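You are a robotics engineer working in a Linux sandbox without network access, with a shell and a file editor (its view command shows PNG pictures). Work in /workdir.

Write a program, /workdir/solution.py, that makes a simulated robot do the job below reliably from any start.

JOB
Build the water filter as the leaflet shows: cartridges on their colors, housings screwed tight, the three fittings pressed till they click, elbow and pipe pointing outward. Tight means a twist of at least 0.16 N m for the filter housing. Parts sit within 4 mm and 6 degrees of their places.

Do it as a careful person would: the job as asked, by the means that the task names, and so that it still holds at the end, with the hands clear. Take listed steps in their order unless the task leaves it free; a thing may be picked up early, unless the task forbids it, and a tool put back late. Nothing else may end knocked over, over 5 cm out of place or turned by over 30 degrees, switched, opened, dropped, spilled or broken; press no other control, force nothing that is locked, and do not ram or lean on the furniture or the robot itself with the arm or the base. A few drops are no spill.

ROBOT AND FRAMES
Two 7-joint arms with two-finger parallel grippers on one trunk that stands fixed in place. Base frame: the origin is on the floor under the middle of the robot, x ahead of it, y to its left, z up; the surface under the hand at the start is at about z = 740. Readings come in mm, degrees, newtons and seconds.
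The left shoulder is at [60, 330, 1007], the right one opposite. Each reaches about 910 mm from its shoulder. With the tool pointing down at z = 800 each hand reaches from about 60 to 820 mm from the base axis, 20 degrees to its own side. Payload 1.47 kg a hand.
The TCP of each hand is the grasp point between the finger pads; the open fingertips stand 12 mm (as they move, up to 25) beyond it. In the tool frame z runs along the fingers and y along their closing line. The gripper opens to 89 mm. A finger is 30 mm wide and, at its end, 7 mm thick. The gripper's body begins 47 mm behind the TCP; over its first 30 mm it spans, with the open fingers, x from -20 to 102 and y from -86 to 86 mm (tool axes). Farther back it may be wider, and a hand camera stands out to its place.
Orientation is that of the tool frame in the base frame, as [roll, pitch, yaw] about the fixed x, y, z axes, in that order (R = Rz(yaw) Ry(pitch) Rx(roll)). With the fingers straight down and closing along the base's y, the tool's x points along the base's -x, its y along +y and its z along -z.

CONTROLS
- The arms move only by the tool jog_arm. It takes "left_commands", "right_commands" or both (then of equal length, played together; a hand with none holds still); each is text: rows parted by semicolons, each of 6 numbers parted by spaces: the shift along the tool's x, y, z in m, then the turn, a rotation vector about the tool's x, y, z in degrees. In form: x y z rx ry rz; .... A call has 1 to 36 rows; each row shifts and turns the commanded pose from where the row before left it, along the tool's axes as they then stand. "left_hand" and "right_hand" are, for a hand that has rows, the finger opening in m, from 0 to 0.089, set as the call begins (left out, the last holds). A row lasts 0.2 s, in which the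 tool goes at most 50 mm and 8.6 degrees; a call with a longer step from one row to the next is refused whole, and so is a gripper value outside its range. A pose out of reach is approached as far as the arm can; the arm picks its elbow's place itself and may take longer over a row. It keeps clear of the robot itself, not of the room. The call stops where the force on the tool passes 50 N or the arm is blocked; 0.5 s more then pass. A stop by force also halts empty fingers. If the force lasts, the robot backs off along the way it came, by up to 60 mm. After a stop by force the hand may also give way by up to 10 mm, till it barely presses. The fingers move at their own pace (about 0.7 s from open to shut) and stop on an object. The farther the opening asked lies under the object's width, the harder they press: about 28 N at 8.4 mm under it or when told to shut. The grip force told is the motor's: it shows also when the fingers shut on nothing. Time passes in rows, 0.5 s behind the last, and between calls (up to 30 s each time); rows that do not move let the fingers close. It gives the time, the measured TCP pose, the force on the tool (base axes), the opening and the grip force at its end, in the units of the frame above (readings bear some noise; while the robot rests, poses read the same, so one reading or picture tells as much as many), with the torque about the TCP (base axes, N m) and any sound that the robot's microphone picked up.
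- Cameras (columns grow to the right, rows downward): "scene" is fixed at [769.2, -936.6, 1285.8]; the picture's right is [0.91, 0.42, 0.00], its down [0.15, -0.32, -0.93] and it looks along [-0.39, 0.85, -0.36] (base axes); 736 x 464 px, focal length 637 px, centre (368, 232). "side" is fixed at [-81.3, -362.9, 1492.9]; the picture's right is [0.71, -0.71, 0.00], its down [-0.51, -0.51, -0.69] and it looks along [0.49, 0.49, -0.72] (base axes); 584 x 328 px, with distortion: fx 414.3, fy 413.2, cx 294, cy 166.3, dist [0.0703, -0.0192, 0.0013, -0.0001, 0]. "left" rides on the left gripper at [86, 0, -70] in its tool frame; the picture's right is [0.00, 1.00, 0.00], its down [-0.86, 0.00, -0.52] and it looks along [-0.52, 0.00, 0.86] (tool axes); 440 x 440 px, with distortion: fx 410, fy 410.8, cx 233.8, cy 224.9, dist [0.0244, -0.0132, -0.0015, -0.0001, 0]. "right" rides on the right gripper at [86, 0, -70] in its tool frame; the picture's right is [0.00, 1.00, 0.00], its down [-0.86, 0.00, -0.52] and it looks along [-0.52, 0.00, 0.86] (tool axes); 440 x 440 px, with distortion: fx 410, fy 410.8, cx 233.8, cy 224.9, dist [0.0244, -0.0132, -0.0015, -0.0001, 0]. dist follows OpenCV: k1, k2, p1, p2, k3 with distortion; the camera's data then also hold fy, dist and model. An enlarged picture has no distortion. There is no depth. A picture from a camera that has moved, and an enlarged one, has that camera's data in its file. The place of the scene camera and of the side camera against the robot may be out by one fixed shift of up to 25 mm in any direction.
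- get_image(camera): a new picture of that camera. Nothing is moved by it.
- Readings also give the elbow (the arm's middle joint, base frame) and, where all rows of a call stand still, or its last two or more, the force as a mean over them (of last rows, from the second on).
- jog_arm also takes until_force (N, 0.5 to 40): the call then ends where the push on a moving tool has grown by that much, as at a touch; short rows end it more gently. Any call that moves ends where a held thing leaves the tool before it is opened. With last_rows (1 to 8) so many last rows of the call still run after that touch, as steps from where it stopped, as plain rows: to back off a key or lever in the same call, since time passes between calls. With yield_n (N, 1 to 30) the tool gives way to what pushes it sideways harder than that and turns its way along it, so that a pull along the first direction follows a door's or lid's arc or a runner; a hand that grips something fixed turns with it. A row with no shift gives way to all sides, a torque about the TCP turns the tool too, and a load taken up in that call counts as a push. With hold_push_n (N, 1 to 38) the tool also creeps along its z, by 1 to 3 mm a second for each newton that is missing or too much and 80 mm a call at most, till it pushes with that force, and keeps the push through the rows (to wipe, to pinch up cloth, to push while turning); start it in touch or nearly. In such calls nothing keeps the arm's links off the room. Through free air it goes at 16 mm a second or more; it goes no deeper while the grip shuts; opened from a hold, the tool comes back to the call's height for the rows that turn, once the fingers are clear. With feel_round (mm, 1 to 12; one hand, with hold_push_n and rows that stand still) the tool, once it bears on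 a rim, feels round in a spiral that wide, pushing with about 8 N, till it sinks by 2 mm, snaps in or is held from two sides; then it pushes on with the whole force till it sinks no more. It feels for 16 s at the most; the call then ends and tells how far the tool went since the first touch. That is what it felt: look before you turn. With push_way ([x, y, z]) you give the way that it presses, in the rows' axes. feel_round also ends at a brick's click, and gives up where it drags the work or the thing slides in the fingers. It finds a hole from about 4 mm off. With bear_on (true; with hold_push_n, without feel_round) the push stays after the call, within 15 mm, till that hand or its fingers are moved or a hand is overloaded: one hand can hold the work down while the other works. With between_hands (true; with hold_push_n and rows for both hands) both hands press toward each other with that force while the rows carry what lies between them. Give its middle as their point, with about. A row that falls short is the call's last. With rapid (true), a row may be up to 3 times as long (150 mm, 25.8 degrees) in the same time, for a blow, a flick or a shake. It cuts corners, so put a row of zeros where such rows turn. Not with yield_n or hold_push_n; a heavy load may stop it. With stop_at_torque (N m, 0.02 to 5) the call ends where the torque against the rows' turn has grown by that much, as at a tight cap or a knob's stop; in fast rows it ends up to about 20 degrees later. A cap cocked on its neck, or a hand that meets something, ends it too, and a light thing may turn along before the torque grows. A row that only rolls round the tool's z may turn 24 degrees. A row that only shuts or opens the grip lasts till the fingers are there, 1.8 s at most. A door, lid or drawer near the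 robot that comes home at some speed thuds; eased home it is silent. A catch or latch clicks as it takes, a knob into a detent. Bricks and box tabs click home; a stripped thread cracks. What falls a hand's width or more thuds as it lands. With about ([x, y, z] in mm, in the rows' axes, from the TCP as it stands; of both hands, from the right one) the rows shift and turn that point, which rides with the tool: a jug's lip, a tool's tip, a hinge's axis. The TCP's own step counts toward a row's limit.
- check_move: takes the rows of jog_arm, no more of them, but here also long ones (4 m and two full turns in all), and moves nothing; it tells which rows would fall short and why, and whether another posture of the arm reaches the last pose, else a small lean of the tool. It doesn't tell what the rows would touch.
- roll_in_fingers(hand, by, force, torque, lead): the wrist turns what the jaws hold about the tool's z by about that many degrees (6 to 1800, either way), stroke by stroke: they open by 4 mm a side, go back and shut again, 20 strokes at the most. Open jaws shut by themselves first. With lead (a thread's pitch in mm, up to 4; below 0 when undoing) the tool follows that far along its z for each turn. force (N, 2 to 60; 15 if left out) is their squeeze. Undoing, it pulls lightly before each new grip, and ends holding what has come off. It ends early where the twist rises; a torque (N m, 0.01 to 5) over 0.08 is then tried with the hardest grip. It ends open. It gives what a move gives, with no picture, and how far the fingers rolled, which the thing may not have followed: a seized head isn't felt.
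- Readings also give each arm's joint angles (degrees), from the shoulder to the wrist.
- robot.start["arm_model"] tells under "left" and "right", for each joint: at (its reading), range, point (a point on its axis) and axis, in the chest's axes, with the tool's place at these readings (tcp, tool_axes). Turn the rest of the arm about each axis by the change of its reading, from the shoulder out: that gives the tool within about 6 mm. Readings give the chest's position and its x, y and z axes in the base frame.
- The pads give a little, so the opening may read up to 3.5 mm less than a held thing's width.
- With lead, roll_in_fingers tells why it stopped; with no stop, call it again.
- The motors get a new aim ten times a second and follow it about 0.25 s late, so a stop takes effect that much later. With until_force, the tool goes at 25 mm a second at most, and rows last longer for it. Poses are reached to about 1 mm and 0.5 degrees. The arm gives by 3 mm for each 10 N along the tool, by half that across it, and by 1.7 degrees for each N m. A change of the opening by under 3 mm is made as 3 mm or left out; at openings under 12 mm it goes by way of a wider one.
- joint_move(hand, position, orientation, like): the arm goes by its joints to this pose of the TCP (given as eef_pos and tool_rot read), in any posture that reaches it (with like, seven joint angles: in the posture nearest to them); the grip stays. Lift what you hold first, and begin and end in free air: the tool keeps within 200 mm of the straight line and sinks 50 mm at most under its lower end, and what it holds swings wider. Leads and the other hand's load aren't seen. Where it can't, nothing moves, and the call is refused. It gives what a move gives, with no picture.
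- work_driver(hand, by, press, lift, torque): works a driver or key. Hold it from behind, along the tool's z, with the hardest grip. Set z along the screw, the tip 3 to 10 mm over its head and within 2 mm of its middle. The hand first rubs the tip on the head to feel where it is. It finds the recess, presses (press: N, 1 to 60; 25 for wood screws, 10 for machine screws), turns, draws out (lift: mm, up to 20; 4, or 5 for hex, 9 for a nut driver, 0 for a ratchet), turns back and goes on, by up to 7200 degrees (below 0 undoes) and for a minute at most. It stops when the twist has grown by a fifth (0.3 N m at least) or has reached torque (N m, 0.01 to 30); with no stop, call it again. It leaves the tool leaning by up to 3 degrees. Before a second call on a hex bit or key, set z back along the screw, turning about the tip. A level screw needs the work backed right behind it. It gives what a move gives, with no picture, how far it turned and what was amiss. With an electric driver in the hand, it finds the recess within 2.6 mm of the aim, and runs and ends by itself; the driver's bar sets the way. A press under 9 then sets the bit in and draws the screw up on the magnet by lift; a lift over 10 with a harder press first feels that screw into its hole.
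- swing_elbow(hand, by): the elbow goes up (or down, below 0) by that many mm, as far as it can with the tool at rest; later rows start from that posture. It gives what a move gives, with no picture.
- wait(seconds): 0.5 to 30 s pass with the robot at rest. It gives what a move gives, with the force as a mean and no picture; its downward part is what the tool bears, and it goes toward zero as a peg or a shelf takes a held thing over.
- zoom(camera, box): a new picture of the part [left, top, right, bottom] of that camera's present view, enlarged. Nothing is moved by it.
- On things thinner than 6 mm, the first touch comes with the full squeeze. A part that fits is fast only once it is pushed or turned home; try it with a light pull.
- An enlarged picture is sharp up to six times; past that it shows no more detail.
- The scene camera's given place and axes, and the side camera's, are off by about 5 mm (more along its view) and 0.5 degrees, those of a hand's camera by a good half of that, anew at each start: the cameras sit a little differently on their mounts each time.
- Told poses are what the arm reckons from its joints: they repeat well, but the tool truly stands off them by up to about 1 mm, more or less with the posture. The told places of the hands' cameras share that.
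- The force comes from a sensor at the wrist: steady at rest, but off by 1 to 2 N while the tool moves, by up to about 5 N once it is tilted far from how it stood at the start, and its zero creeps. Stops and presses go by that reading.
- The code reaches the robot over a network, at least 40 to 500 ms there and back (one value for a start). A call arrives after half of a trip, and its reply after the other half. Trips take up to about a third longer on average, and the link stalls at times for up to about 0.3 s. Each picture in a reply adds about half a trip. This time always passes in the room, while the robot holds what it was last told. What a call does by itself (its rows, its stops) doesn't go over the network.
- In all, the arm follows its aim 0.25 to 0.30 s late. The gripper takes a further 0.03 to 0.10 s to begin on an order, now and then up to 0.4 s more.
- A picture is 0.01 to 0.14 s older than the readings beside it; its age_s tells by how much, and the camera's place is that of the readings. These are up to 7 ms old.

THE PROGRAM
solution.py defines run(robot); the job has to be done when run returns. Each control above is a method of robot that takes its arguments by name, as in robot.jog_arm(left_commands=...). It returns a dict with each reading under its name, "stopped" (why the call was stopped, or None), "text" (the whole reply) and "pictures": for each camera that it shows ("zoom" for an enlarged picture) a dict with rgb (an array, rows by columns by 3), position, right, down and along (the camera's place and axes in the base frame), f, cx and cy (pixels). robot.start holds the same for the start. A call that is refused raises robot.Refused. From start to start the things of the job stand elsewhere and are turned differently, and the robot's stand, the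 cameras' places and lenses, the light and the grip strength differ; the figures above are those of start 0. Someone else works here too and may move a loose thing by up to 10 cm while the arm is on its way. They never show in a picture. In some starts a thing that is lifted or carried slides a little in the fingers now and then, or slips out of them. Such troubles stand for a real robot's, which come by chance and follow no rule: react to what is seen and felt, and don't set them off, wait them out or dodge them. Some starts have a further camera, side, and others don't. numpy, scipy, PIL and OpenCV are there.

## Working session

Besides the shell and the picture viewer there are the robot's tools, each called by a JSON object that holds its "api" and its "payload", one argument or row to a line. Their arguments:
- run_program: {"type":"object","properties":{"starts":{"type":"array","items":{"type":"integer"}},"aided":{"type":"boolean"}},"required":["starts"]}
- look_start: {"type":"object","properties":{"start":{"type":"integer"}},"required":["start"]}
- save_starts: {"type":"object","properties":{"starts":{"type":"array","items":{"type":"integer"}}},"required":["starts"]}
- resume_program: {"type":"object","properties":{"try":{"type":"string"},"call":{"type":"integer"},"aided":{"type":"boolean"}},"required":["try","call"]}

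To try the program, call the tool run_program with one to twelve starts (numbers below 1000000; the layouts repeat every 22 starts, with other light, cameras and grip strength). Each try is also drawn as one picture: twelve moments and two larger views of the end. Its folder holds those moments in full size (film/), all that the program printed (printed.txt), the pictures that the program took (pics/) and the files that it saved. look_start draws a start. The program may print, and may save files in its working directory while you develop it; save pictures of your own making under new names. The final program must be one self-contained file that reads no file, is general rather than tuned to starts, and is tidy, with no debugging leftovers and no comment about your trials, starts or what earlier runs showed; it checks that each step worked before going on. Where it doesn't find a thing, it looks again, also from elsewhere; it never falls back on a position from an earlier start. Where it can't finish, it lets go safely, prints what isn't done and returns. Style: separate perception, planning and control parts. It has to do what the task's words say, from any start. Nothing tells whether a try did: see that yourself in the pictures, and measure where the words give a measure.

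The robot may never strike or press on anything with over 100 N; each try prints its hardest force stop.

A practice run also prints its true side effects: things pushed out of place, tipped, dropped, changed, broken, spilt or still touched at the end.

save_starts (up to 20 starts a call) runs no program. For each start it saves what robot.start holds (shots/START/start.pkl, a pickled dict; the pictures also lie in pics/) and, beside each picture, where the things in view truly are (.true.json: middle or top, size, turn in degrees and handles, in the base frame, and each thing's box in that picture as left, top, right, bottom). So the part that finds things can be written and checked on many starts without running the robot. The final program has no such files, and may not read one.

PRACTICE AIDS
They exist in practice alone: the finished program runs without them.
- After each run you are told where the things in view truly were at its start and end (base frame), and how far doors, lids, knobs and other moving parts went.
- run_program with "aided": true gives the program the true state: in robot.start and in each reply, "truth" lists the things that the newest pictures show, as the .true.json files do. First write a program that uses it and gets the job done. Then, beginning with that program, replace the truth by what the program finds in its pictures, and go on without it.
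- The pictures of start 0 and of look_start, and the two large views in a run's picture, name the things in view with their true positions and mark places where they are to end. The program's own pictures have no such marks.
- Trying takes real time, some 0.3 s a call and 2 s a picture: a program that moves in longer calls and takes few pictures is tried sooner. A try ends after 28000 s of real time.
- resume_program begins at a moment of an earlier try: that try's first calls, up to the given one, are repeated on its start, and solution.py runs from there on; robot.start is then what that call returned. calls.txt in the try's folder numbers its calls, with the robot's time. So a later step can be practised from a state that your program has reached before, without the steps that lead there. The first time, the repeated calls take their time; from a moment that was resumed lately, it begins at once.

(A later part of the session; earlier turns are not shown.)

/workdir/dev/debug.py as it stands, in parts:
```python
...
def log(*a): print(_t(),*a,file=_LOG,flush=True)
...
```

```bash
cd /workdir && bash dev/lg.sh 020_start85 571 595 330 | grep -v 'track base'; cat src/20_kit.py | sed -n 1,169p
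```

```text
[571|1259] held pipe 0.71 [370.1 -72.7 891.7] in tool d[1. -0.1 0.3] r[0.2 1.2 0.3] true[370.0, -72.0, 892.0] tilt0 yaw65.0
[571|1259] _LOWER 
[572|1261] . jog_ {} [336.9 -86.3 904.1] F [-0.5 0.5 0.6] M [0.0, 0.12, -0.07] o 10.0 {}
[574|1264] . jog_ {uf: 3.5} [337.1 -86. 895.7] F [-0.5 0.4 0.7] M [0.01, 0.1, -0.06] o 10.0 {}
[575|1268] . jog_ {uf: 3.5} [337.3 -86.7 880.3] F [-1.1 0.4 2. ] M [0.02, 0.11, -0.05] o 10.0 {" 15: TOUCH on the row's line, as far along as the tool got"}
[576|1269] lowered False missing 12.5
[577|1271] . jog_ {} [336.3 -86.7 908.3] F [-0.6 0.5 0.8] M [0.0, 0.12, -0.06] o 10.0 {}
[579|1272] held pipe 0.69 [369.5 -73.1 891.1] in tool d[1.1 0.2 0.5] r[-0.4 1.3 0.6] true[368.0, -72.0, 891.0] tilt1 yaw65.0
[579|1272] _LOWER 
[580|1275] . jog_ {} [337.3 -86.4 904.2] F [-0.3 0.4 1. ] M [0.02, 0.15, -0.08] o 10.0 {}
[582|1278] . jog_ {uf: 3.5} [337.5 -86.3 894.9] F [-0.7 0.5 0.9] M [0.01, 0.11, -0.06] o 10.0 {}
[583|1281] . jog_ {uf: 3.5} [337.1 -86. 880.7] F [-0.7 0.2 2. ] M [0.02, 0.1, -0.04] o 10.0 {" 14: TOUCH on the row's line, as far along as the tool got"}
[585|1300] . jog_ {'hold_push_n': 8, 'feel_round': 4} [335.5 -85.8 877.8] F [-1.4 1.3 9. ] M [-0.03, -0.06, -0.03] o 10.0 {'the right tool went since the first touch': [-1.4, -0.2, -2.7]}
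[585|1300] lowered False missing 10.1
[586|1302] . jog_ {} [337.4 -88.1 905.1] F [-0.7 0.5 0.6] M [0.01, 0.08, -0.06] o 10.0 {}
[588|1304] held pipe 0.59 [371.1 -76.3 887.2] in tool d[1.1 1. 0.9] r[-1.8 1.3 0.9] true[362.0, -71.0, 890.0] tilt2 yaw81.0
[588|1304] _LOWER 
[589|1306] . jog_ {} [337.1 -85.7 899.5] F [-0.8 0.3 0.9] M [0.02, 0.1, -0.04] o 10.0 {}
[591|1309] . jog_ {uf: 3.5} [337.4 -85.5 894.7] F [-0.6 0.2 0.7] M [0.03, 0.1, -0.03] o 10.0 {}
[592|1313] . jog_ {uf: 3.5} [336.9 -84.8 878.7] F [-0.7 0.8 1.7] M [0.02, 0.1, -0.06] o 10.0 {" 15: TOUCH on the row's line, as far along as the tool got"}
[594|1332] . jog_ {'hold_push_n': 8, 'feel_round': 4} [334.3 -87.2 876. ] F [0.3 1.8 8. ] M [0.02, -0.14, -0.04] o 10.0 {'the right tool went since the first touch': [-2.8, -2.8, -2.6]}
[594|1332] lowered False missing 8.4
[595|1333] . jog_ {} [336.4 -87.1 904.6] F [-0.6 0.4 0.5] M [0.01, 0.09, -0.06] o 10.0 {}
[595|1333] SETBACK the pipe doesn't go down to its place
[595|1333] PUT_ASIDE 
[595|1333] PLACE right tilt48 w10 h83 play7.0 c2.7 at[577. -302.7 783.7] z[-0.29, -0.66, -0.69] q[18 47 -1 84 -33 84 -46]

# =============================================================================
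# The kit's models
# =============================================================================
# A part's frame has its origin in the middle of the end that meets the base,
# z along its axis and x toward its barb or spout. The base's frame lies on its
# plate, with x from IN to OUT and y from the pins to the sockets. The board's
# frame lies on its top, with x toward the risers' holders and y toward the
# leaflet. The leaflet's frame lies under the middle of its lower edge.

TABLE_TOP = 740.0
BOARD_THICKNESS = 12.0
BOARD_HALF = np.array([420.0, 165.0])
BASE_HALF = np.array([140.0, 70.0])
BASE_THICKNESS = 32.0
NECK_HEIGHT = 12.0
PIN_HEIGHT = 13.0
RISER_DEPTH = 16.0
SOCKETS = [np.array([x, 26.0, 0]) for x in (-88, 0, 88)]
PINS = {"elbow": np.array([-115.0, -47, 0]), "knob": np.array([0.0, -47, 0]),
        "pipe": np.array([115.0, -47, 0])}
RISER_HOLDERS = [np.array([205.0, y, 0]) for y in (-30, 40, 110)]
PIPE_HOLDER = np.array([300.0, -60, 0])
HOLDER_HEIGHT = 22.0
HOUSING_BORE = Cylinder(-Z, 85 * Z, 25)
THREAD_LEAD = 2.1                   # mm a turn
THREAD_LENGTH = 6.3


def rectangle(half, height=0.0):
    return [(x * half[0], y * half[1], height) for x, y in ((-1, -1), (1, -1), (1, 1), (-1, 1))]


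def base_shape():
    solids = [Box((*-BASE_HALF, -BASE_THICKNESS), (*BASE_HALF, 0))]
    solids += [Cylinder(socket, socket + NECK_HEIGHT * Z, 24.5) for socket in SOCKETS]
    solids += [Cylinder(pin, pin + PIN_HEIGHT * Z, 5) for pin in PINS.values()]
    shape = Shape(3.0, solids, [(x, y, 0) for x in (44, -44, 130, -130) for y in (0, 60, -62)])
    shape.polygon(rectangle(BASE_HALF), spacing=7)
    for socket in SOCKETS:
        shape.lathe([(24.3, 0, 0), (24.3, 11.4, 0), (20.3, 11.4, 1), (20.3, 0, 0), (7.1, 0, 1),
                     (7.1, -12, 0)], socket)
    for pin in PINS.values():
        shape.lathe([(5, 0, 0), (5, 12, 0), (4, 13, 1), (0, 13, 0)], pin)
    return shape


def holder_shape():
    shape = Shape(2.5, [Cylinder((0, 0, 0), HOLDER_HEIGHT * Z, 15.5)])
    shape.lathe([(15.4, 0, 0), (15.4, 21, 0), (14.6, 22, 0), (11.4, 22, 1), (11.4, 0, 0)])
    return shape


def board_shape():
    solids = [Box((*-BOARD_HALF, -BOARD_THICKNESS), (*BOARD_HALF, 0))]
    solids += [Cylinder(place, place + 16 * Z, 12.5) for place in RISER_HOLDERS]
    shape = Shape(12.0, solids, [(x, y, 0) for x in range(-400, 401, 100) for y in (-150, 0, 150)])
    shape.polygon(rectangle(BOARD_HALF))
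    return shape


def leaflet_shape():
    face = shift(0, 0, 3) @ turn(X, 62)
    discs = [(52, 61, 0), (95, 61, 0), (138, 61, 0)]
    solids = [Box((-212, 0, -6), (212, 297, 0), face), Box((-210, 45, -70), (210, 220, 0), face),
              Box((-213, -5, 0), (213, 195, 4)), Box((-210, 12, 0), (210, 100, 25))]
    shape = Shape(10.0, solids, apply(face, [discs[1], discs[0], discs[2], (-118, 83, 0),
                                             (-96, 75, 0), (-73, 66, 0)]))
    for corners in ([(-210, 0, 0), (210, 0, 0), (210, 297, 0), (-210, 297, 0)],
                    [(27, 12, 0), (163, 12, 0), (163, 83, 0), (27, 83, 0)]):
        shape.polygon(apply(face, corners), face[:3, 2])
    shape.spacing = 3.0
    for disc in discs:
        shape.lathe([(14, 0, 1), (0, 0, 0)], apply(face, disc), face[:3, 2])
    return shape


def riser_shape():
    shape = Shape(2.0, [Cylinder((0, 0, 0), 68 * Z, 7)])
    shape.lathe([(4.3, 5, 0), (4.3, 0, 1), (5.8, 0, 0), (7, 1.2, 1), (7, 66.8, 1), (5.8, 68, 0),
                 (4.3, 68, 1), (4.3, 63, 0)])
    return shape


def cartridge_shape():
    shape = Shape(3.0, [Cylinder((0, 0, 0), 80 * Z, 20)])
    shape.lathe([(8, 10, 0), (8, 1.5, 1), (9.5, 0, 0), (19.7, 0.3, 1), (19.7, 79.7, 1),
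                 (9.5, 80, 0), (8, 78.5, 1), (8, 70, 0)])
    return shape


def housing_shape():
    shape = Shape(3.0, [Cylinder((0, 0, 0), 93 * Z, 28.6), Cylinder(93 * Z, 110 * Z, 17)])
    shape.lathe([(25.5, 0, 0), (28.3, 0, 1), (28.3, 16, 1), (27.7, 16, 0), (27.7, 84, 1),
                 (27.7, 89, 1), (24, 93, 1), (16.9, 93, 0), (16.9, 108, 0), (14.7, 110, 1),
                 (0, 110, 0)], clear=(3,))
    return shape


def knob_shape():
    shape = Shape(2.0, [Cylinder((0, 0, 0), 24 * Z, 14)])
    shape.lathe([(5.2, 8, 0), (5.2, 1.2, 1), (6.4, 0, 0), (13.9, 0.3, 1), (13.9, 21, 1),
                 (11, 24, 1), (0, 24, 0)])
    return shape


def elbow_shape():
    barb = 24.1 * Z
    shape = Shape(2.0, [Cylinder((0, 0, 0), 34 * Z, 12), Cylinder(barb + 12 * X, barb + 29 * X, 6.2),
                        Cylinder(barb + 29 * X, barb + 35 * X, 4.5)])
    shape.lathe([(5.2, 8, 0), (5.2, 1.2, 1), (6.4, 0, 0), (11.9, 0.3, 1), (11.9, 14, 1),
                 (11.9, 32, 1), (10, 34, 1), (0, 34, 0)])
    shape.lathe([(5.4, 11, 0), (5.4, 21, 0), (6.4, 21, 0), (5, 27, 0), (6.4, 27, 0), (4, 35, 1),
                 (0, 35, 0)], barb, X)
    return shape


def pipe_shape():
    def arc(centre, radius, headings):
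        return [np.array(centre) + radius * level(angle)[[0, 2, 1]] for angle in headings]

    path = np.array([40 * Z, *arc((22, 0, 103), 22, (180, 157, 135, 112, 90)),
                     *arc((43, 0, 113), 12, (90, 60, 30, 0)), (55, 0, 100)])
    tube = [Cylinder(path[a], path[b], 4.9) for a, b in itertools.pairwise((0, 1, 3, 5, 6, 8, 10))]
    shape = Shape(2.5, [Cylinder((0, 0, 0), 40 * Z, 11), *tube])
    shape.lathe([(5.2, 8, 0), (5.2, 1.2, 0), (6.4, 0, 0), (10.9, 0.3, 1), (10.9, 14, 1),
                 (10.9, 38.2, 1), (9.5, 40, 0), (0, 40, 0)])
    for start, end in itertools.pairwise(path):
        shape.lathe([(4.8, 0, 0), (4.8, np.linalg.norm(end - start), 0)], start, end - start)
    shape.lathe([(4.8, -1, 0), (4.8, 0, 1), (0, 0, 0)], path[-1], -Z)
    return shape


@dataclass(eq=False)
class Kind:
    """What a thing looks like, how it can rest on a level top, and where it may be held."""
    name: str
    shape: Shape
    colour: str
    rests: tuple
    rare_rests: tuple = ()
    holds: tuple = ()               # heights on the part for the pads' lowest corner
    round: bool = False             # the same however it is turned about its axis
    reversible: bool = False        # the same with either end up

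    @property
    def length(self):
        return self.shape.points[:, 2].max()


UPRIGHT, LYING, UPTURNED = np.eye(4), turn(Y, -90), turn(X, 180)
BOARD = Kind("board", board_shape(), "green", (UPRIGHT,))
LEAFLET = Kind("leaflet", leaflet_shape(), "blue", (UPRIGHT,))
BASE = Kind("base", base_shape(), "white", (UPRIGHT,))
HOLDER = Kind("holder", holder_shape(), "green", (UPRIGHT,), round=True)
RISER = Kind("riser", riser_shape(), "yellow", (UPRIGHT, LYING), holds=(35, 42, 49, 20),
             round=True, reversible=True)
CARTRIDGES = {colour: Kind(f"{colour} cartridge", cartridge_shape(), colour, (UPRIGHT, LYING),
                           holds=(34, 46, 22, 58), round=True, reversible=True)
              for colour in ("orange", "black", "white")}
HOUSING = Kind("housing", housing_shape(), "blue", (LYING, UPRIGHT), (UPTURNED,),
               holds=(62, 50, 72, 95, 38), round=True)
KNOB = Kind("knob", knob_shape(), "red", (UPRIGHT, LYING, UPTURNED), holds=(3, 8, 13), round=True)
ELBOW = Kind("elbow", elbow_shape(), "blue",
             (turn(Y, 12) @ turn(X, 90), turn(Y, 12) @ turn(X, -90), UPRIGHT), (UPTURNED,),
             holds=(3, 7, 12, 18))
PIPE = Kind("pipe", pipe_shape(), "steel", (turn(X, 94), turn(X, -94)), (UPRIGHT,),
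            holds=(94, 43, 4, 14, 24, 55))
PARTS = [HOUSING] * 3 + [RISER] * 3 + [KNOB, ELBOW, *CARTRIDGES.values(), PIPE]
```

```bash
cd /workdir && python3 - <<'E'
import re,glob,collections
R=collections.defaultdict(list)
for f in sorted(glob.glob('runs/018*/log.txt')+glob.glob('runs/020*/log.txt')+glob.glob('runs/016*/log.txt')):
    kind=None; sp=False; F=0
    for l in open(f):
        m=re.search(r'CARRY (\S+) (cartridge )?(\S*) cost',l)
        if m: kind=('cart' if m[2] else m[1]) if not m[3].startswith('>') else None
        if 'PUT_ASIDE' in l: kind=None
        if '_LOWER' in l: sp=False
        if 'feel_round' in l: sp=True
        m=re.search(r' F \[\s*\S+\s+\S+\s+(\S+?)\s*\]',l)
        if m: F=float(m[1])
        m=re.search(r'lowered (\w+) missing (\S+)',l)
        if m and kind: R[kind,sp].append((m[1][0],float(m[2]),F,f[5:16]))
for k in sorted(R):
    print(k,' '.join(f"{a}{b:.1f}/{c:.0f}" for a,b,c,d in sorted(R[k],key=lambda e:e[1])))
E
```

```text
('cart', False) T-0.7/0 T-0.3/-0 T-0.3/0 T-0.2/0 T-0.2/-0 T-0.2/0 T-0.2/0 T-0.2/0 T-0.2/0 T-0.2/1 T-0.1/-0 F-0.1/10 T-0.1/-0 T-0.1/0 T-0.1/0 T-0.1/1 T0.0/1 T0.0/0 F0.0/7 T0.0/0 T-0.0/0 T0.0/1 T0.0/1 T-0.0/1 T0.1/-0 T0.1/1 T0.1/0 T0.1/0 T0.1/0 T0.2/0 T0.2/0 T0.2/1 T0.2/-0 T0.3/0 T0.3/-1 T0.3/-0 T0.3/0 T0.3/1 T0.4/0 T0.4/-0 T0.4/1 T0.4/0 F0.4/9 T0.4/1 T0.5/1 T0.5/0 T0.5/0 T0.5/0 T0.6/0 T0.6/1 T0.6/0 T0.7/0 T0.9/0 T0.9/1 T1.1/1 T1.8/0 T2.0/0 F10.9/-0
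('elbow', False) T-0.5/0 T0.2/0 T0.2/1 T0.4/1 T0.6/0 T0.8/1 T1.0/2 T1.1/-0 T1.2/-2 T1.4/1 T1.5/1 T1.5/1 T2.0/-0 T2.1/1 F6.3/0 F7.0/-0 F9.1/-0 F9.6/-0 F9.8/-0 F10.5/-1 F12.1/1
('elbow', True) T-0.5/2 T-0.1/1 T0.2/1 T0.5/9
('housing', False) T0.0/-2 T0.0/-0 T-0.0/2 T0.1/1 T0.1/2 T0.1/0 T0.1/0 T0.2/-2 T0.2/1 T0.3/1 T0.4/-0 T0.4/1 T0.4/0 T0.4/2 T0.5/-0 T0.6/0 T0.6/0 T0.6/1 T0.7/0 T0.7/0 T0.7/-2 T0.7/-1 T0.8/0 T0.8/0 T0.9/0 T0.9/-0 T0.9/0 T0.9/0 T0.9/0 T0.9/1 T0.9/0 T1.1/0 T1.1/0 T1.1/1 T1.2/0 T1.2/-1 T1.2/0 T1.2/0 T1.3/0 T1.3/0 T1.3/0 T1.4/-0 T1.4/1 T1.4/-2 T1.6/1 T1.7/0 T2.0/1 T2.1/-0 T2.2/0 T2.6/-0 T3.0/-0 F5.7/-0 F5.8/1 F6.2/1 F6.6/-0 F6.9/1 F6.9/-3 F7.0/-0 F7.0/1 F7.7/0 F7.9/1 F83.2/-1
('housing', True) T-1.0/2 T0.7/2 T1.6/0 F82.9/6 F83.1/7
('knob', False) T0.1/2 T0.2/1 T0.2/1 T0.2/1 T0.2/-0 T0.3/1 T0.5/1 T0.5/1 T2.0/-1 T2.0/0 T2.1/-0 T2.2/-1 T2.8/-0 T3.1/-0 T4.7/5 F9.5/0 F9.7/1 F9.9/-1 F10.1/1 F10.3/0 F10.4/0
('knob', True) T-0.1/2 T-0.1/9 T0.8/2
('pipe', False) T-3.3/1 T0.1/0 T0.1/1 T0.4/1 T0.4/0 T0.4/0 T0.4/-1 T1.6/0 T1.6/-1 T1.7/-0 T1.7/-0 T2.1/-0 T2.3/-1 T2.4/0 T2.7/2 F8.8/-0 F9.0/0 F9.7/1 F10.4/-0 F11.2/-0 F12.5/2 F13.6/1 F17.0/0
('pipe', True) T-2.4/0 T-1.4/2 T0.1/0 T0.4/1 F8.4/8 F8.5/-1 F10.1/9
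('riser', False) T-0.7/1 T-0.5/0 T-0.5/0 T-0.5/0 T-0.5/0 T-0.4/1 T-0.4/0 T-0.4/0 T-0.3/0 T-0.3/-0 T-0.3/1 T-0.2/1 T-0.2/0 T-0.2/0 T-0.2/0 T-0.2/0 T-0.2/1 T-0.2/1 T-0.2/0 T-0.2/0 T-0.2/0 T-0.2/0 T-0.2/0 T-0.2/0 T-0.2/1 T-0.2/1 T-0.2/-0 T-0.1/1 T-0.1/1 T-0.1/1 T-0.1/1 T-0.1/0 T-0.1/-0 T-0.1/-0 T-0.1/0 T-0.1/0 T-0.0/0 T0.0/-0 T0.0/-0 T-0.0/1 T-0.0/0 T-0.0/1 T-0.0/0 T-0.0/1 T0.0/1 T-0.0/1 T-0.0/-0 T0.0/0 T0.1/-0 T0.1/1 T0.2/0 T0.3/1 T1.2/0 T1.3/0 F14.2/0 F14.4/0 F16.1/0 F17.3/-0
```

```bash
cd /workdir && grep -n -E "CARRY pipe|thud" runs/018_start76/log.txt | cut -c1-200; grep -E "held pipe|lowered|feel_round|thud|mounted pipe|SETB" runs/018_start76/log.txt | tail -24 | cut -c1-250; grep -l "lowered False missing 8.5" runs/*/log.txt
```

```text
450:[570|1098] CARRY pipe ~ cost 4.6
456:[575|1106] CARRY pipe ~ cost 3.1
471:[592|1138] CARRY pipe ~ cost 4.1
481:[603|1162] CARRY pipe ~ cost 4.5
518:[646|1262]    . join {} [ 543.2  188.7 1156.4] F [-0.2  1.  -0.1] M [-0.12, -0.02, 0.06] o 35.5 {'heard': 'thud'}
522:[652|1267] CARRY pipe ~ cost 3.8
[592|1138] SETBACK no hand gets at the pipe
[596|1154] SETBACK the pipe isn't where it was
[603|1162]   mounted pipe 0.00 [509.6 195.  850. ] d[0. 0. 0.] r[0. 0. 0.] head81.7 true[312.0, -150.0, 753.0] tilt78 yaw85.0
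[621|1208]   held pipe 0.44 [534.9 169.7 888.4] in tool d[ -9.3   1.4 -15.8] r[ 2.4 30.2 -0.5] true[520.0, 148.0, 893.0] tilt16 yaw-45.0
[625|1217]   lowered False missing 17.0
[628|1219]   held pipe 0.55 [522.1 151.7 890.6] in tool d[ 4.6 -1.2  4.6] r[ -0.  -13.    0.4] true[512.0, 137.0, 882.0] tilt14 yaw-46.0
[633|1238]    . jog_ {'hold_push_n': 8, 'feel_round': 4} [514.7 183.4 832.2] F [ 0.2  1.5 -1. ] M [-0.18, -0.02, 0.17] o 21.4 {'stopped': 'stopped in row 2 (left hand): it sank and bears again, or is held from two sides; the commanded pose is now the
[634|1239]   lowered False missing 8.5
[637|1242]   held pipe 0.48 [516.5 145.5 887.6] in tool d[ 5.8  0.3 13.5] r[ -0.2 -26.8   0.2] true[509.0, 135.0, 886.0] tilt14 yaw-47.0
[641|1255]   lowered True missing -3.3
[645|1259]   mounted pipe 0.25 [524.3 156.5 850. ] d[-0.1  0.   0.1] r[0.1 0.4 0.1] head-37.3 true[564.0, 209.0, 822.0] tilt84 yaw54.0
[645|1259] SETBACK the pipe isn't where it was
[646|1262]    . join {} [ 543.2  188.7 1156.4] F [-0.2  1.  -0.1] M [-0.12, -0.02, 0.06] o 35.5 {'heard': 'thud'}
[652|1267]   mounted pipe 0.17 [524.4 157.  849.9] d[-0.   0.5 -0. ] r[-0.2  0.5 -2. ] head-39.5 true[586.0, 102.0, 761.0] tilt94 yaw24.0
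[668|1297]   held pipe 0.72 [528.6 168.4 890.8] in tool d[-0.2  0.2 -0.5] r[ 0.7  0.1 -0.2] true[530.0, 168.0, 891.0] tilt1 yaw-8.0
[672|1305]   lowered False missing 10.4
[675|1308]   held pipe 0.72 [529.2 167.8 891.3] in tool d[-0.2 -0.1 -0.2] r[ 0.5 -0.3 -0.3] true[530.0, 167.0, 892.0] tilt0 yaw-9.0
[680|1319]    . jog_ {'hold_push_n': 8, 'feel_round': 4} [508.3 193.9 854. ] F [-1.4  0.8  0.5] M [-0.12, 0.02, 0.11] o 10.1 {'stopped': 'stopped in row 2 (left hand): it sank and bears again, or is held from two sides; the commanded pose is now the 
[681|1321]   lowered True missing 0.1
[685|1325]   mounted pipe 0.59 [528.5 168.4 850.1] d[-1.   0.1  0.2] r[ 0.1 -0.  -0.3] head-8.1 true[530.0, 168.0, 851.0] tilt0 yaw-8.0
[690|1333]   mounted pipe 0.61 [528.6 168.9 850.1] d[ 0.1  0.5 -0. ] r[-0.3  0.1 -0.9] head-9.1 true[530.0, 168.0, 851.0] tilt0 yaw-8.0
[699|1348]   mounted pipe 0.63 [507.7 196.2 850.1] d[ 0.1 -0.1  0. ] r[0.  0.2 0.1] head82.0 true[508.0, 197.0, 851.0] tilt0 yaw82.0
[704|1355]   mounted pipe 0.66 [507.8 195.7 850.2] d[ 0.2 -0.5  0.1] r[ 0.  -0.1 -0.6] head81.4 true[508.0, 197.0, 851.0] tilt0 yaw82.0
[723|1382]   mounted pipe 0.64 [507.7 195.2 849.3] d[-0.1 -0.4 -0.9] r[-0.3  0.   2.1] head83.5 true[508.0, 197.0, 850.0] tilt0 yaw83.0
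runs/018_start76/log.txt
```

```bash
cd /workdir && cat src/45_finder.py
```

```text
# =============================================================================
# Perception: the model of the table, and finding things on it
# =============================================================================

LEAST_RATING = 0.36     # a thing that the pictures show less well than this isn't there
SURE_RATING = 0.5


@dataclass(eq=False)
class Thing:
    kind: Kind
    pose: np.ndarray = None         # None while it isn't known where the thing is
    mounted: bool = False           # it sits in its place on the base
    wound: float = 0.0              # how far it has been screwed down
    fast: bool = False              # it is tight or has clicked
    doubted: bool = False           # it has to be looked for before it is handled
    inspected: bool = False         # it has been looked at from two sides since it was last handled
    refuted: list = field(default_factory=list)     # poses that a closer look didn't bear out

    @property
    def solids(self):
        return [solid.moved(self.pose) for solid in self.kind.shape.solids]

    @property
    def points(self):
        return apply(self.pose, self.kind.shape.points)

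    @property
    def middle(self):
        return apply(self.pose, self.kind.shape.middle)

    @property
    def leans(self):
        return mismatch(self.kind, self.pose, nearest_rest(self.kind, self.pose)) > 2.5

    def askew(self, pose):
        """How far the upright thing is turned from the heading of a pose, if it has a heading."""
        return 0.0 if self.kind.round else abs(wrap(heading(pose[:3, 0]) - heading(self.pose[:3, 0])))


class World:
    """Where the things are believed to be."""

    def __init__(self):
        self.board, self.leaflet, self.base = Thing(BOARD), Thing(LEAFLET), Thing(BASE)
        self.holder, self.parts = Thing(HOLDER), [Thing(kind) for kind in PARTS]
        self.table_edge = 0.0       # the x at which the table begins

    def loads(self, thing):
        """The parts that are mounted on a thing."""
        return [part for part in self.parts if part.mounted and thing is self.base]

    def put(self, thing, pose):
        """Notes where a thing is, and so where the things are that it carries."""
        if thing is self.board:
            self.holder.pose = pose @ shift(PIPE_HOLDER)
        for part in self.loads(thing):
            part.pose = pose @ inverse(thing.pose) @ part.pose
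        thing.pose, thing.doubted = pose, False

    def things(self, but=()):
        return [thing for thing in (self.board, self.holder, self.leaflet, self.base, *self.parts)
                if thing.pose is not None and thing not in but]

    def solids(self, but=()):
        """What stands on the table and on the board, the board's own holders included."""
        return [solid for thing in self.things(but) for solid in thing.solids[thing is self.board:]]

    def appearance(self, thing):
        """The thing's kind as it looks with what is mounted on it, and the solids that may hide it."""
        kind, loads = thing.kind, self.loads(thing)
        if loads:
            kind = replace(kind, shape=kind.shape.carrying(
                [(part.kind.shape, inverse(thing.pose) @ part.pose) for part in loads]))
        return kind, self.solids(but=(thing, *loads))

    def floor(self, points, kind):
        """The height of the table, the board, the base's plate or a socket's rim under the points."""
        height = np.where(points[..., 0] < self.table_edge, TABLE_TOP - 60, TABLE_TOP)
        for top, half in ((self.board, BOARD_HALF), (self.base, BASE_HALF)):
            if kind.name in (top.kind.name, LEAFLET.name):
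                break
            if top.pose is not None:
                local = apply(inverse(top.pose), points)[..., :2]
                height = np.where((np.abs(local) <= half).all(-1), top.pose[2, 3], height)
                for socket in SOCKETS if top is self.base else ():
                    height += NECK_HEIGHT * (np.abs(np.linalg.norm(local - socket[:2], axis=-1) - 22.5) < 2.5)
        return height

    def plausibility(self, thing, pose):
        """0 for a pose off the table or inside another thing; less than 1 if it is unlikely."""
        if thing is self.board:
            return 1.0
        points = apply(pose, thing.kind.shape.points)
        centre, others = points.mean(0), self.things(but=(thing, self.board, self.holder, *self.loads(thing)))
        gaps = np.min([np.full(len(points), 99.0), *(solid.distance(points) for other in others
                                                     for solid in other.solids[:1 if other is self.base else None])], 0)
        inside = gaps < -4
        for housing in (other for other in others if other.kind is HOUSING):
            inside &= HOUSING_BORE.moved(housing.pose).distance(points) > 0
        if inside.mean() > 0.03 or centre[0] < self.table_edge - 3:
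            return 0.0
        contacts = np.float32(points[(gaps < 4) | (points[:, 2] - self.floor(points, thing.kind) < 4), :2])
        borne = len(contacts) and cv2.pointPolygonTest(cv2.convexHull(contacts), centre[:2].tolist(), True) > -12
        doubts = sum(mismatch(thing.kind, pose, other) < 12 for other in thing.refuted)
        doubts += any(angle_between(pose[2, :3], rest[2, :3]) < 45 for rest in thing.kind.rare_rests)
        return (1.0 if borne else 0.8) * 0.75 ** doubts

    def settled(self, kind, pose):
        """The pose raised or lowered till the thing touches what is under it."""
        points = apply(pose, kind.shape.points)
        return shift(0, 0, (self.floor(points, kind) - points[:, 2]).max()) @ pose

    def straddles(self, kind, pose):
        """Whether the thing lies across a step."""
        return np.ptp(self.floor(apply(pose, kind.shape.points), kind)) > 1

    def tipped(self, kind, pose):
        """The pose into which a part that lies across a step is tilted by its weight."""
        centre = apply(pose, kind.shape.centroid)
        for span in (21, 7, 2.3, 0.8):
            angles = np.linspace(-span, span, 5)
            poses = np.array([turn(X, a, centre) @ turn(Y, b, centre) @ pose for a in angles for b in angles])
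            points = apply(poses, thinned(kind.shape.skin, 1500))
            rises = (self.floor(points, kind) - points[..., 2]).max(1)
            pose = poses[rises.argmin()]
        return shift(0, 0, rises.min()) @ pose


class Evidence:
    """A picture prepared for trying very many poses against it."""

    DIRECTIONS = 8

    def __init__(self, view, colour, screens, tolerance):
        self.view, self.colour = view, view.likeness(colour)
        rows, columns = np.gradient(view.tones(1.0) * np.float32([0.7, 1, 1]), axis=(0, 1))
        xx, yy, xy = (columns ** 2).sum(2), (rows ** 2).sum(2), (rows * columns).sum(2)
        strength = (xx + yy) / (xx + yy + 0.035 ** 2)
        along = np.arctan2(2 * xy, xx - yy) + np.pi
        self.scale = view.focal / (view.eye[2] - TABLE_TOP)
        pixels = tolerance * self.scale
        disc = cv2.getStructuringElement(cv2.MORPH_ELLIPSE, (2 * round(0.6 * pixels) + 1,) * 2)
        self.edges = np.stack([cv2.GaussianBlur(cv2.dilate(
            np.float32(strength * ramp(np.cos(along - angle), 0.2, 0.9)), disc), (0, 0), pixels / 2)
            for angle in np.linspace(0, 2 * np.pi, self.DIRECTIONS, False)])
        self.clear = np.ones(self.colour.shape, np.uint8)
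        for screen in [*view.fingers, *screens]:
            outline, depth = view.project(screen.surface(screen.reach / 3))
            if (depth > 20).any():
                cv2.fillConvexPoly(self.clear, cv2.convexHull(np.int32(outline[depth > 20])), 0)
        self.clear[[0, -1]] = self.clear[:, [0, -1]] = 0

    def _locate(self, places, offsets):
        pose, view = self.view.pose, self.view
        local = (np.float32((places - pose[:3, 3]) @ pose[:3, :3]).T[:, :, None]
                 + np.float32(offsets @ pose[:3, :3]).T[:, None])
        rays = local[:2] / np.maximum(local[2], 1)
        column, row = (np.clip(rays[k] * view.focal + np.float32(view.centre[k] + 0.5), 0,
                               view.size[k] - 1).astype(np.int32) for k in (0, 1))
        return rays, row, column

    def colour_at(self, places, offsets):
        """For each place, the sum of the colour's likeness at the offsets, and how many show."""
        _, row, column = self._locate(places, offsets)
        clear = self.clear[row, column]
        return np.array([(self.colour[row, column] * clear).sum(1), clear.sum(1)])

    def busy_at(self, places, offset, radius):
        """For each place, how full of edges the picture is around the offset."""
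        size = 2 * round(radius * self.scale) + 1
        _, row, column = self._locate(places, offset)
        return cv2.blur(self.edges.max(0) * self.clear, (size, size))[row, column][:, 0]

    def edges_at(self, places, offsets, tangents):
        """The same for the strength of edges that run along the tangents."""
        rays, row, column = self._locate(places, offsets)
        x, y, z = np.float32(tangents @ self.view.pose[:3, :3]).T
        angle = np.arctan2(y - rays[1] * z, x - rays[0] * z)
        direction = np.rint(angle * (self.DIRECTIONS / np.pi)).astype(np.int32) % self.DIRECTIONS
        clear = self.clear[row, column]
        return np.array([(self.edges[direction, row, column] * clear).sum(1), clear.sum(1)])


@dataclass
class Search:
    """Where to look for a thing's middle, and how finely."""
    low: np.ndarray
    high: np.ndarray
    step: float = 3.0
    headings: np.ndarray = field(default_factory=lambda: np.arange(0, 360, 10))

    def around(self, point, reach):
        return replace(self, low=np.maximum(self.low, point - reach), high=np.minimum(self.high, point + reach))


def search_area(world, thing, middle=None, reach=None):
    """The search for a thing around a point, or else wherever it may stand."""
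    if thing is world.board:
        return Search(np.array([250, -200, 0]), np.array([750, 350, 0]), 10, np.arange(-100, -79, 2))
    board = world.board.pose[:3, 3]
    if thing is world.leaflet:
        return Search(board + (185, -500, 0), board + (450, 400, 0), 4, np.arange(-130, -49, 3))
    search = Search(board + (-200, -560, 0), board + (400, 560, 0))
    if thing is world.base:
        search = replace(search, step=6, headings=np.arange(0, 360, 6))
    return search if middle is None else search.around(middle, reach)


def propose(world, kind, rests, views, search, screens, count=16):
    """The likeliest rough poses of a thing, out of all places, rests and headings."""
    shape = kind.shape
    grid = np.stack(np.meshgrid(*(np.arange(low, high, search.step) for low, high
                                  in zip(search.low[:2], search.high[:2])), [0]), -1).reshape(-1, 3)
    grid[:, 2] = world.floor(grid, kind)
    evidence = [Evidence(view, kind.colour, screens, search.step) for view in views]
    found = []
    for rest in rests:
        key = min(shape.spots, key=lambda spot: np.linalg.norm(spot - shape.middle))
        rest = shift(*-apply(rest, key)[:2], -apply(rest, shape.points)[:, 2].min()) @ rest
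        key = apply(rest, key)[None]
        places = grid if kind is BOARD else grid[promising(evidence, grid, key, kind)]
        near = [(item, item.view.shows(places + key, border=-30 - 0.4 * np.ptp(shape.points, axis=0).max()))
                for item in evidence]
        marks = thinned(np.stack(shape.edges(apply(inverse(rest), (0, -1, 450))), 1), 60)
        spots = thinned(shape.spots, 20)
        period = 1 if kind.round and abs(rest[2, 2]) > 0.9 else 180 if kind.reversible else 360
        for angle in search.headings[search.headings < period]:
            pose = turn(Z, angle) @ rest
            edge, colour = np.zeros((2, 2, len(places)))
            for item, shown in near:
                colour[:, shown] += item.colour_at(places[shown], apply(pose, spots))
                edge[:, shown] += item.edges_at(places[shown], apply(pose, marks[:, 0]),
                                                marks[:, 1] @ pose[:3, :3].T)
            score = (edge[0] / (edge[1] + 0.25 * len(marks))
                     * (0.2 + colour[0] / (colour[1] + 0.1 * len(spots))))
            found += [(score[k], shift(places[k]) @ pose) for k in np.argsort(-score)[:12]]
    chosen = []
    for _, pose in sorted(found, key=lambda entry: -entry[0]):
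        if len(chosen) < count and all(mismatch(kind, pose, other) > 3 * search.step for other in chosen):
            chosen.append(pose)
    return chosen


def promising(evidence, grid, key, kind):
    """The places where the colour shows; for a thing of no hue, edges have to be near too."""
    keep = np.zeros(len(grid), bool)
    for item in evidence:
        hopeful = item.colour_at(grid, key)[0] > 0.3
        if kind.colour not in HUES:
            hopeful &= item.busy_at(grid, key, 0.12 * np.ptp(kind.shape.points, axis=0).max()) > 0.25
        keep |= hopeful
    return keep


def mismatch(kind, pose, other):
    """How far apart two poses put the ends of a thing, alike ends counting as the same."""
    low, high = kind.shape.points.min(0), kind.shape.points.max(0)
    ends = [low[2] * Z, high[2] * Z] + ([] if kind.round else [high[0] * X + high[2] * Z, low])
    here, there = apply(pose, ends), apply(other, ends)
    return min(np.linalg.norm(here - there[::way], axis=1).max()
               for way in ((1, -1) if kind.reversible else (1,)))


def colour_support(colour, spots, views, screens=()):
    """The share of the visible spots that have this colour."""
    values = []
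    for view in views:
        shown = view.shows(spots, screens)
        if shown.any():
            values += list(sample(view.likeness(colour), view.project(spots[shown])[0][None])[0])
    return float(np.mean(values or [0]))


def rating(kind, pose, views, screens=()):
    """From 0 to 1, how well the pictures show this thing in this pose."""
    support, count = edge_support(kind.shape, pose, views, screens)
    covers = [solid.moved(pose) for solid in kind.shape.covers]
    colour = colour_support(kind.colour, apply(pose, kind.shape.spots), views, [*screens, *covers])
    return support * count / (count + 10) * (0.25 + 0.75 * colour)


def refine(world, kind, pose, views, screens, spreads):
    """Fits a thing that rests on something: as its weight lays it if the pictures agree, else leaning."""
    def fit(resting, sink, lean, rounds=len(spreads), start=None):
        belief = Belief(resting, (20, 20, sink, lean, lean, 30))
        return fit_pose(kind.shape, belief, views, spreads[-rounds:], screens, start)

    flat = world.settled(kind, nearest_rest(kind, pose))
    if kind not in PARTS:
        return fit(flat, 0.001, 0.001)
    leaning = fit(pose, 6, 12)
    lowered = world.settled(kind, leaning)
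    if abs(lowered[2, 3] - leaning[2, 3]) < 9:
        leaning = fit(lowered, 1.0, 12, 2, leaning)
    points, straddles = apply(leaning, kind.shape.points), world.straddles(kind, leaning)
    propped = straddles or any(solid.distance(points).min() < 4 for solid in screens)
    fits = [(leaning, 0.0), (fit(flat, 0.2, 0.3), 0.05 if propped else 0.2)]
    if straddles:
        fits.append((fit(world.tipped(kind, fit(world.tipped(kind, pose), 0.7, 2)), 0.7, 2, 3), 0.07))
    return max(fits, key=lambda entry: edge_support(kind.shape, entry[0], views, screens)[0] + entry[1])[0]


def nearest_rest(kind, pose):
    """The pose tipped by the least angle into an attitude in which the thing rests."""
    turns = []
    for rest in kind.rests + kind.rare_rests + (UPTURNED,) * kind.reversible:
        up = pose[:3, :3] @ rest[2, :3]
        if kind.round and abs(rest[2, 2]) < 0.5:
            up = unit(Z - pose[:3, 2] * pose[2, 2] + 1e-6 * pose[:3, 0])
        turns.append((angle_between(up, Z), np.cross(up, Z) + 1e-12))
    angle, axis = min(turns, key=lambda entry: entry[0])
    return turn(axis, angle, apply(pose, kind.shape.middle)) @ pose


def leaning_rests(kind):
    """Attitudes in which a part may lie with one end or one side propped up."""
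    lying = [rest for rest in kind.rests if abs(rest[2, 2]) < 0.5]
    angles = (18, 40, 65) if kind.reversible else (18, -18, 40, -40, -65, 65)
    pitched = [turn(np.cross(rest[:3, 2], Z), angle) @ rest for rest in lying for angle in angles]
    rolled = [rest @ turn(Z, angle) for rest in lying for angle in (25, -25) if not kind.round]
    return pitched + rolled


def detect(world, thing, views, search):
    """The thing's best pose in the pictures, with its rating; known things are left out."""
    kind, screens = world.appearance(thing)
    known = world.solids(but=(thing, world.board, *world.loads(thing)))
    known.append(Box((-500, -1000, TABLE_TOP - 1), (world.table_edge, 1000, TABLE_TOP)))

    def best_of(best, poses):
        for pose in poses:
            pose = refine(world, kind, pose, views, screens, (1.5 * search.step, 3, 2, 1.2, 1))
            score = rating(kind, pose, views, screens) * world.plausibility(thing, pose)
            best = max(best, (score, pose), key=lambda entry: entry[0])
        return best

    best = 0.0, None
    for rests in (kind.rests, kind.rare_rests, leaning_rests(kind)):
        if rests and best[0] < SURE_RATING:
            earlier, best = best, best_of(best, propose(world, kind, rests, views, search, known))
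            while earlier[0] + 0.02 < best[0] < 0.7:
                earlier, best = best, best_of(best, jostled(kind, best[1]))
        if rests is kind.rare_rests and best[0] >= LEAST_RATING:
            search = search.around(apply(best[1], kind.shape.middle), 70)
    return best


def jostled(kind, pose):
    """Poses a little beside this one, from which a fit that got stuck may do better."""
    middle = apply(pose, kind.shape.middle)
    return [shift(2.5 * level(way)) @ turn(Z, angle, middle) @ pose
            for way, angle in zip(range(0, 360, 45), itertools.cycle((4, -4, 0)))]


def find_table_edge(board, views):
    """The x of the table's near edge: where the pictures change most on the way off the board."""
    found = []
    for view, along in itertools.product(views, range(-400, 401, 50)):
        start = apply(board, (along, -BOARD_HALF[1] - 7, -BOARD_THICKNESS))
        strip = start - np.arange(0, 70, 0.5)[:, None, None] * X + np.arange(-10, 11, 2)[:, None] * Y
        if view.shows(strip.reshape(-1, 3)).all():
            profile = sample(view.tones(1.0), view.project(strip)[0]).mean(1)
            found.append(strip[2 + np.linalg.norm(profile[4:] - profile[:-4], axis=1).argmax(), 0, 0])
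    return float(np.median(found or [board[0, 3] - BOARD_HALF[1] - 30]))


CLOSE_SPREADS = (4, 2.5, 1.5, 1.0, 0.6)


def track(world, thing, views):
    """The pose of the base or of a loose part near the one believed, with its rating."""
    kind, screens = world.appearance(thing)
    if kind in PARTS:
        pose = refine(world, kind, thing.pose, views, screens, CLOSE_SPREADS)
    else:
        pose = fit_pose(kind.shape, Belief(thing.pose, (2, 2, 0.001, 0.001, 0.001, 0.6)), views,
                        CLOSE_SPREADS, screens)
    return rating(kind, pose, views, screens), pose


def track_mounted(world, thing, seat, views):
    """The pose of a part that should sit in this seat, with its rating; 0 if it is beside it."""
    kind, screens = thing.kind, world.solids(but=(thing, world.base))
    pose = fit_pose(kind.shape, Belief(seat, (1.5, 1.5, 1, 1.5, 1.5, 10)), views, CLOSE_SPREADS[1:], screens)
    return rating(kind, pose, views, screens) * (np.linalg.norm((pose - seat)[:2, 3]) < 3.5), pose


def fit_held(kind, pose, view):
    """Where the part in the hand is: as it was gripped, or slid or swung if that fits clearly better."""
    closing, pads = view.tool[:3, 1], apply(view.tool, 8 * Z)
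    down = unit(closing * closing[2] - Z)
    axes, hinge = np.c_[np.cross(closing, down), closing, down], apply(inverse(pose), pads)
    cases = [(0.0, (0.7, 0.6, 0.4, 0.6, 1.5, 3), pose)]
    cases += [(0.12, (0.7, 0.6, 20, 0.6, 1.5, 3), shift(way * down) @ pose) for way in range(-5, 44, 6)]
    cases += [(0.05, (1.0, 0.6, 1.0, 0.6, 15, 3), turn(closing, angle, pads) @ pose)
              for angle in (5, -5, 12, -12, 22, -22, 33, -33)]
    cases += [(0.17, (10, 0.6, 10, 0.6, 15, 3), shift(axes @ (aside, 0, way)) @ turn(closing, angle, pads) @ pose)
              for aside, way, angle in itertools.product((-7, 7), (-7, 7, 18), (-16, 0, 16))]
    fits = [(fit_pose(kind.shape, Belief(pose, sigma, axes, hinge), [view], CLOSE_SPREADS[not doubt:], start=start),
             doubt) for doubt, sigma, start in cases]
    return max(fits, key=lambda fit: edge_support(kind.shape, fit[0], [view])[0] - fit[1])[0]


def socket_colours(world, views):
    """The colours of the sockets' floors, from IN to OUT."""
    screens = world.solids(but=(world.base,))
    ring = 13.5 * np.array([level(angle) for angle in range(0, 360, 20)])
    match = {(k, colour): colour_support(colour, apply(world.base.pose, socket + ring), views, screens)
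             for k, socket in enumerate(SOCKETS) for colour in CARTRIDGES}
    return max(itertools.permutations(CARTRIDGES), key=lambda order: sum(map(match.get, enumerate(order))))
```

```bash
cd /workdir && python3 - <<'E'
import re,glob,collections,numpy as np
R=collections.defaultdict(list)
for f in sorted(glob.glob('runs/01[568]*/log.txt')+glob.glob('runs/020*/log.txt')):
    for l in open(f):
        m=re.search(r'held (.+?) (\d\.\d\d) \[(.*?)\].*true\[(.*?)\]',l)
        if m:
            e=np.linalg.norm(np.array(m[3].split(),float)-np.array(m[4].split(','),float))
            R[m[1]].append((float(m[2]),e,f[5:16]+l[:5]))
for k,v in R.items():
    v.sort(); r=np.array([a for a,_,_ in v]); e=np.array([b for _,b,_ in v])
    print(k,len(v),'rating pct',np.percentile(r,[0,10,50]).round(2),'err pct',np.percentile(e,[50,90,100]).round(1)); print('    low:',' '.join(f'{a:.2f}/{b:.0f}' for a,b,c in v[:7]),'| big:',' '.join(f'{a:.2f}/{b:.0f}({c})' for a,b,c in v if b>4))
E
```

```text
riser 77 rating pct [0.64 0.68 0.74] err pct [0.7 2.7 5.2]
    low: 0.64/3 0.66/0 0.66/1 0.68/0 0.68/1 0.68/1 0.68/2 | big: 0.76/5(015_start5/[83|1)
white cartridge 24 rating pct [0.39 0.62 0.7 ] err pct [ 0.8  1.3 11.1]
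    low: 0.39/11 0.60/1 0.62/1 0.63/1 0.66/0 0.67/1 0.67/1 | big: 0.39/11(015_start6/[117|)
black cartridge 24 rating pct [0.64 0.68 0.76] err pct [0.9 1.3 1.7]
    low: 0.64/1 0.68/1 0.68/1 0.69/1 0.69/1 0.70/1 0.70/1 | big: 
orange cartridge 23 rating pct [0.72 0.76 0.79] err pct [0.8 1.5 1.8]
    low: 0.72/1 0.74/1 0.76/1 0.76/1 0.77/1 0.77/2 0.78/0 | big: 
housing 90 rating pct [0.41 0.62 0.73] err pct [1.1 2.3 9.6]
    low: 0.41/10 0.53/10 0.55/9 0.58/1 0.59/2 0.60/2 0.61/1 | big: 0.41/10(016_start74[204|) 0.53/10(016_start74[194|) 0.55/9(016_start74[179|) 0.62/9(016_start74[186|)
knob 30 rating pct [0.67 0.73 0.82] err pct [0.8 1.8 3.1]
    low: 0.67/0 0.72/0 0.72/3 0.73/0 0.79/0 0.79/1 0.79/1 | big: 
elbow 35 rating pct [0.68 0.77 0.8 ] err pct [0.8 1.3 1.6]
    low: 0.68/1 0.73/1 0.75/0 0.76/1 0.78/1 0.78/1 0.78/1 | big: 
pipe 36 rating pct [0.44 0.62 0.72] err pct [ 2.2 12.4 26.7]
    low: 0.44/27 0.48/13 0.55/20 0.59/11 0.66/2 0.68/1 0.68/2 | big: 0.44/27(018_start76[621|) 0.48/13(018_start76[637|) 0.55/20(018_start76[628|) 0.59/11(020_start85[588|) 0.68/20(020_start85[601|) 0.76/5(016_start73[547|) 0.76/5(016_start66[472|) 0.77/12(016_start73[554|)
```

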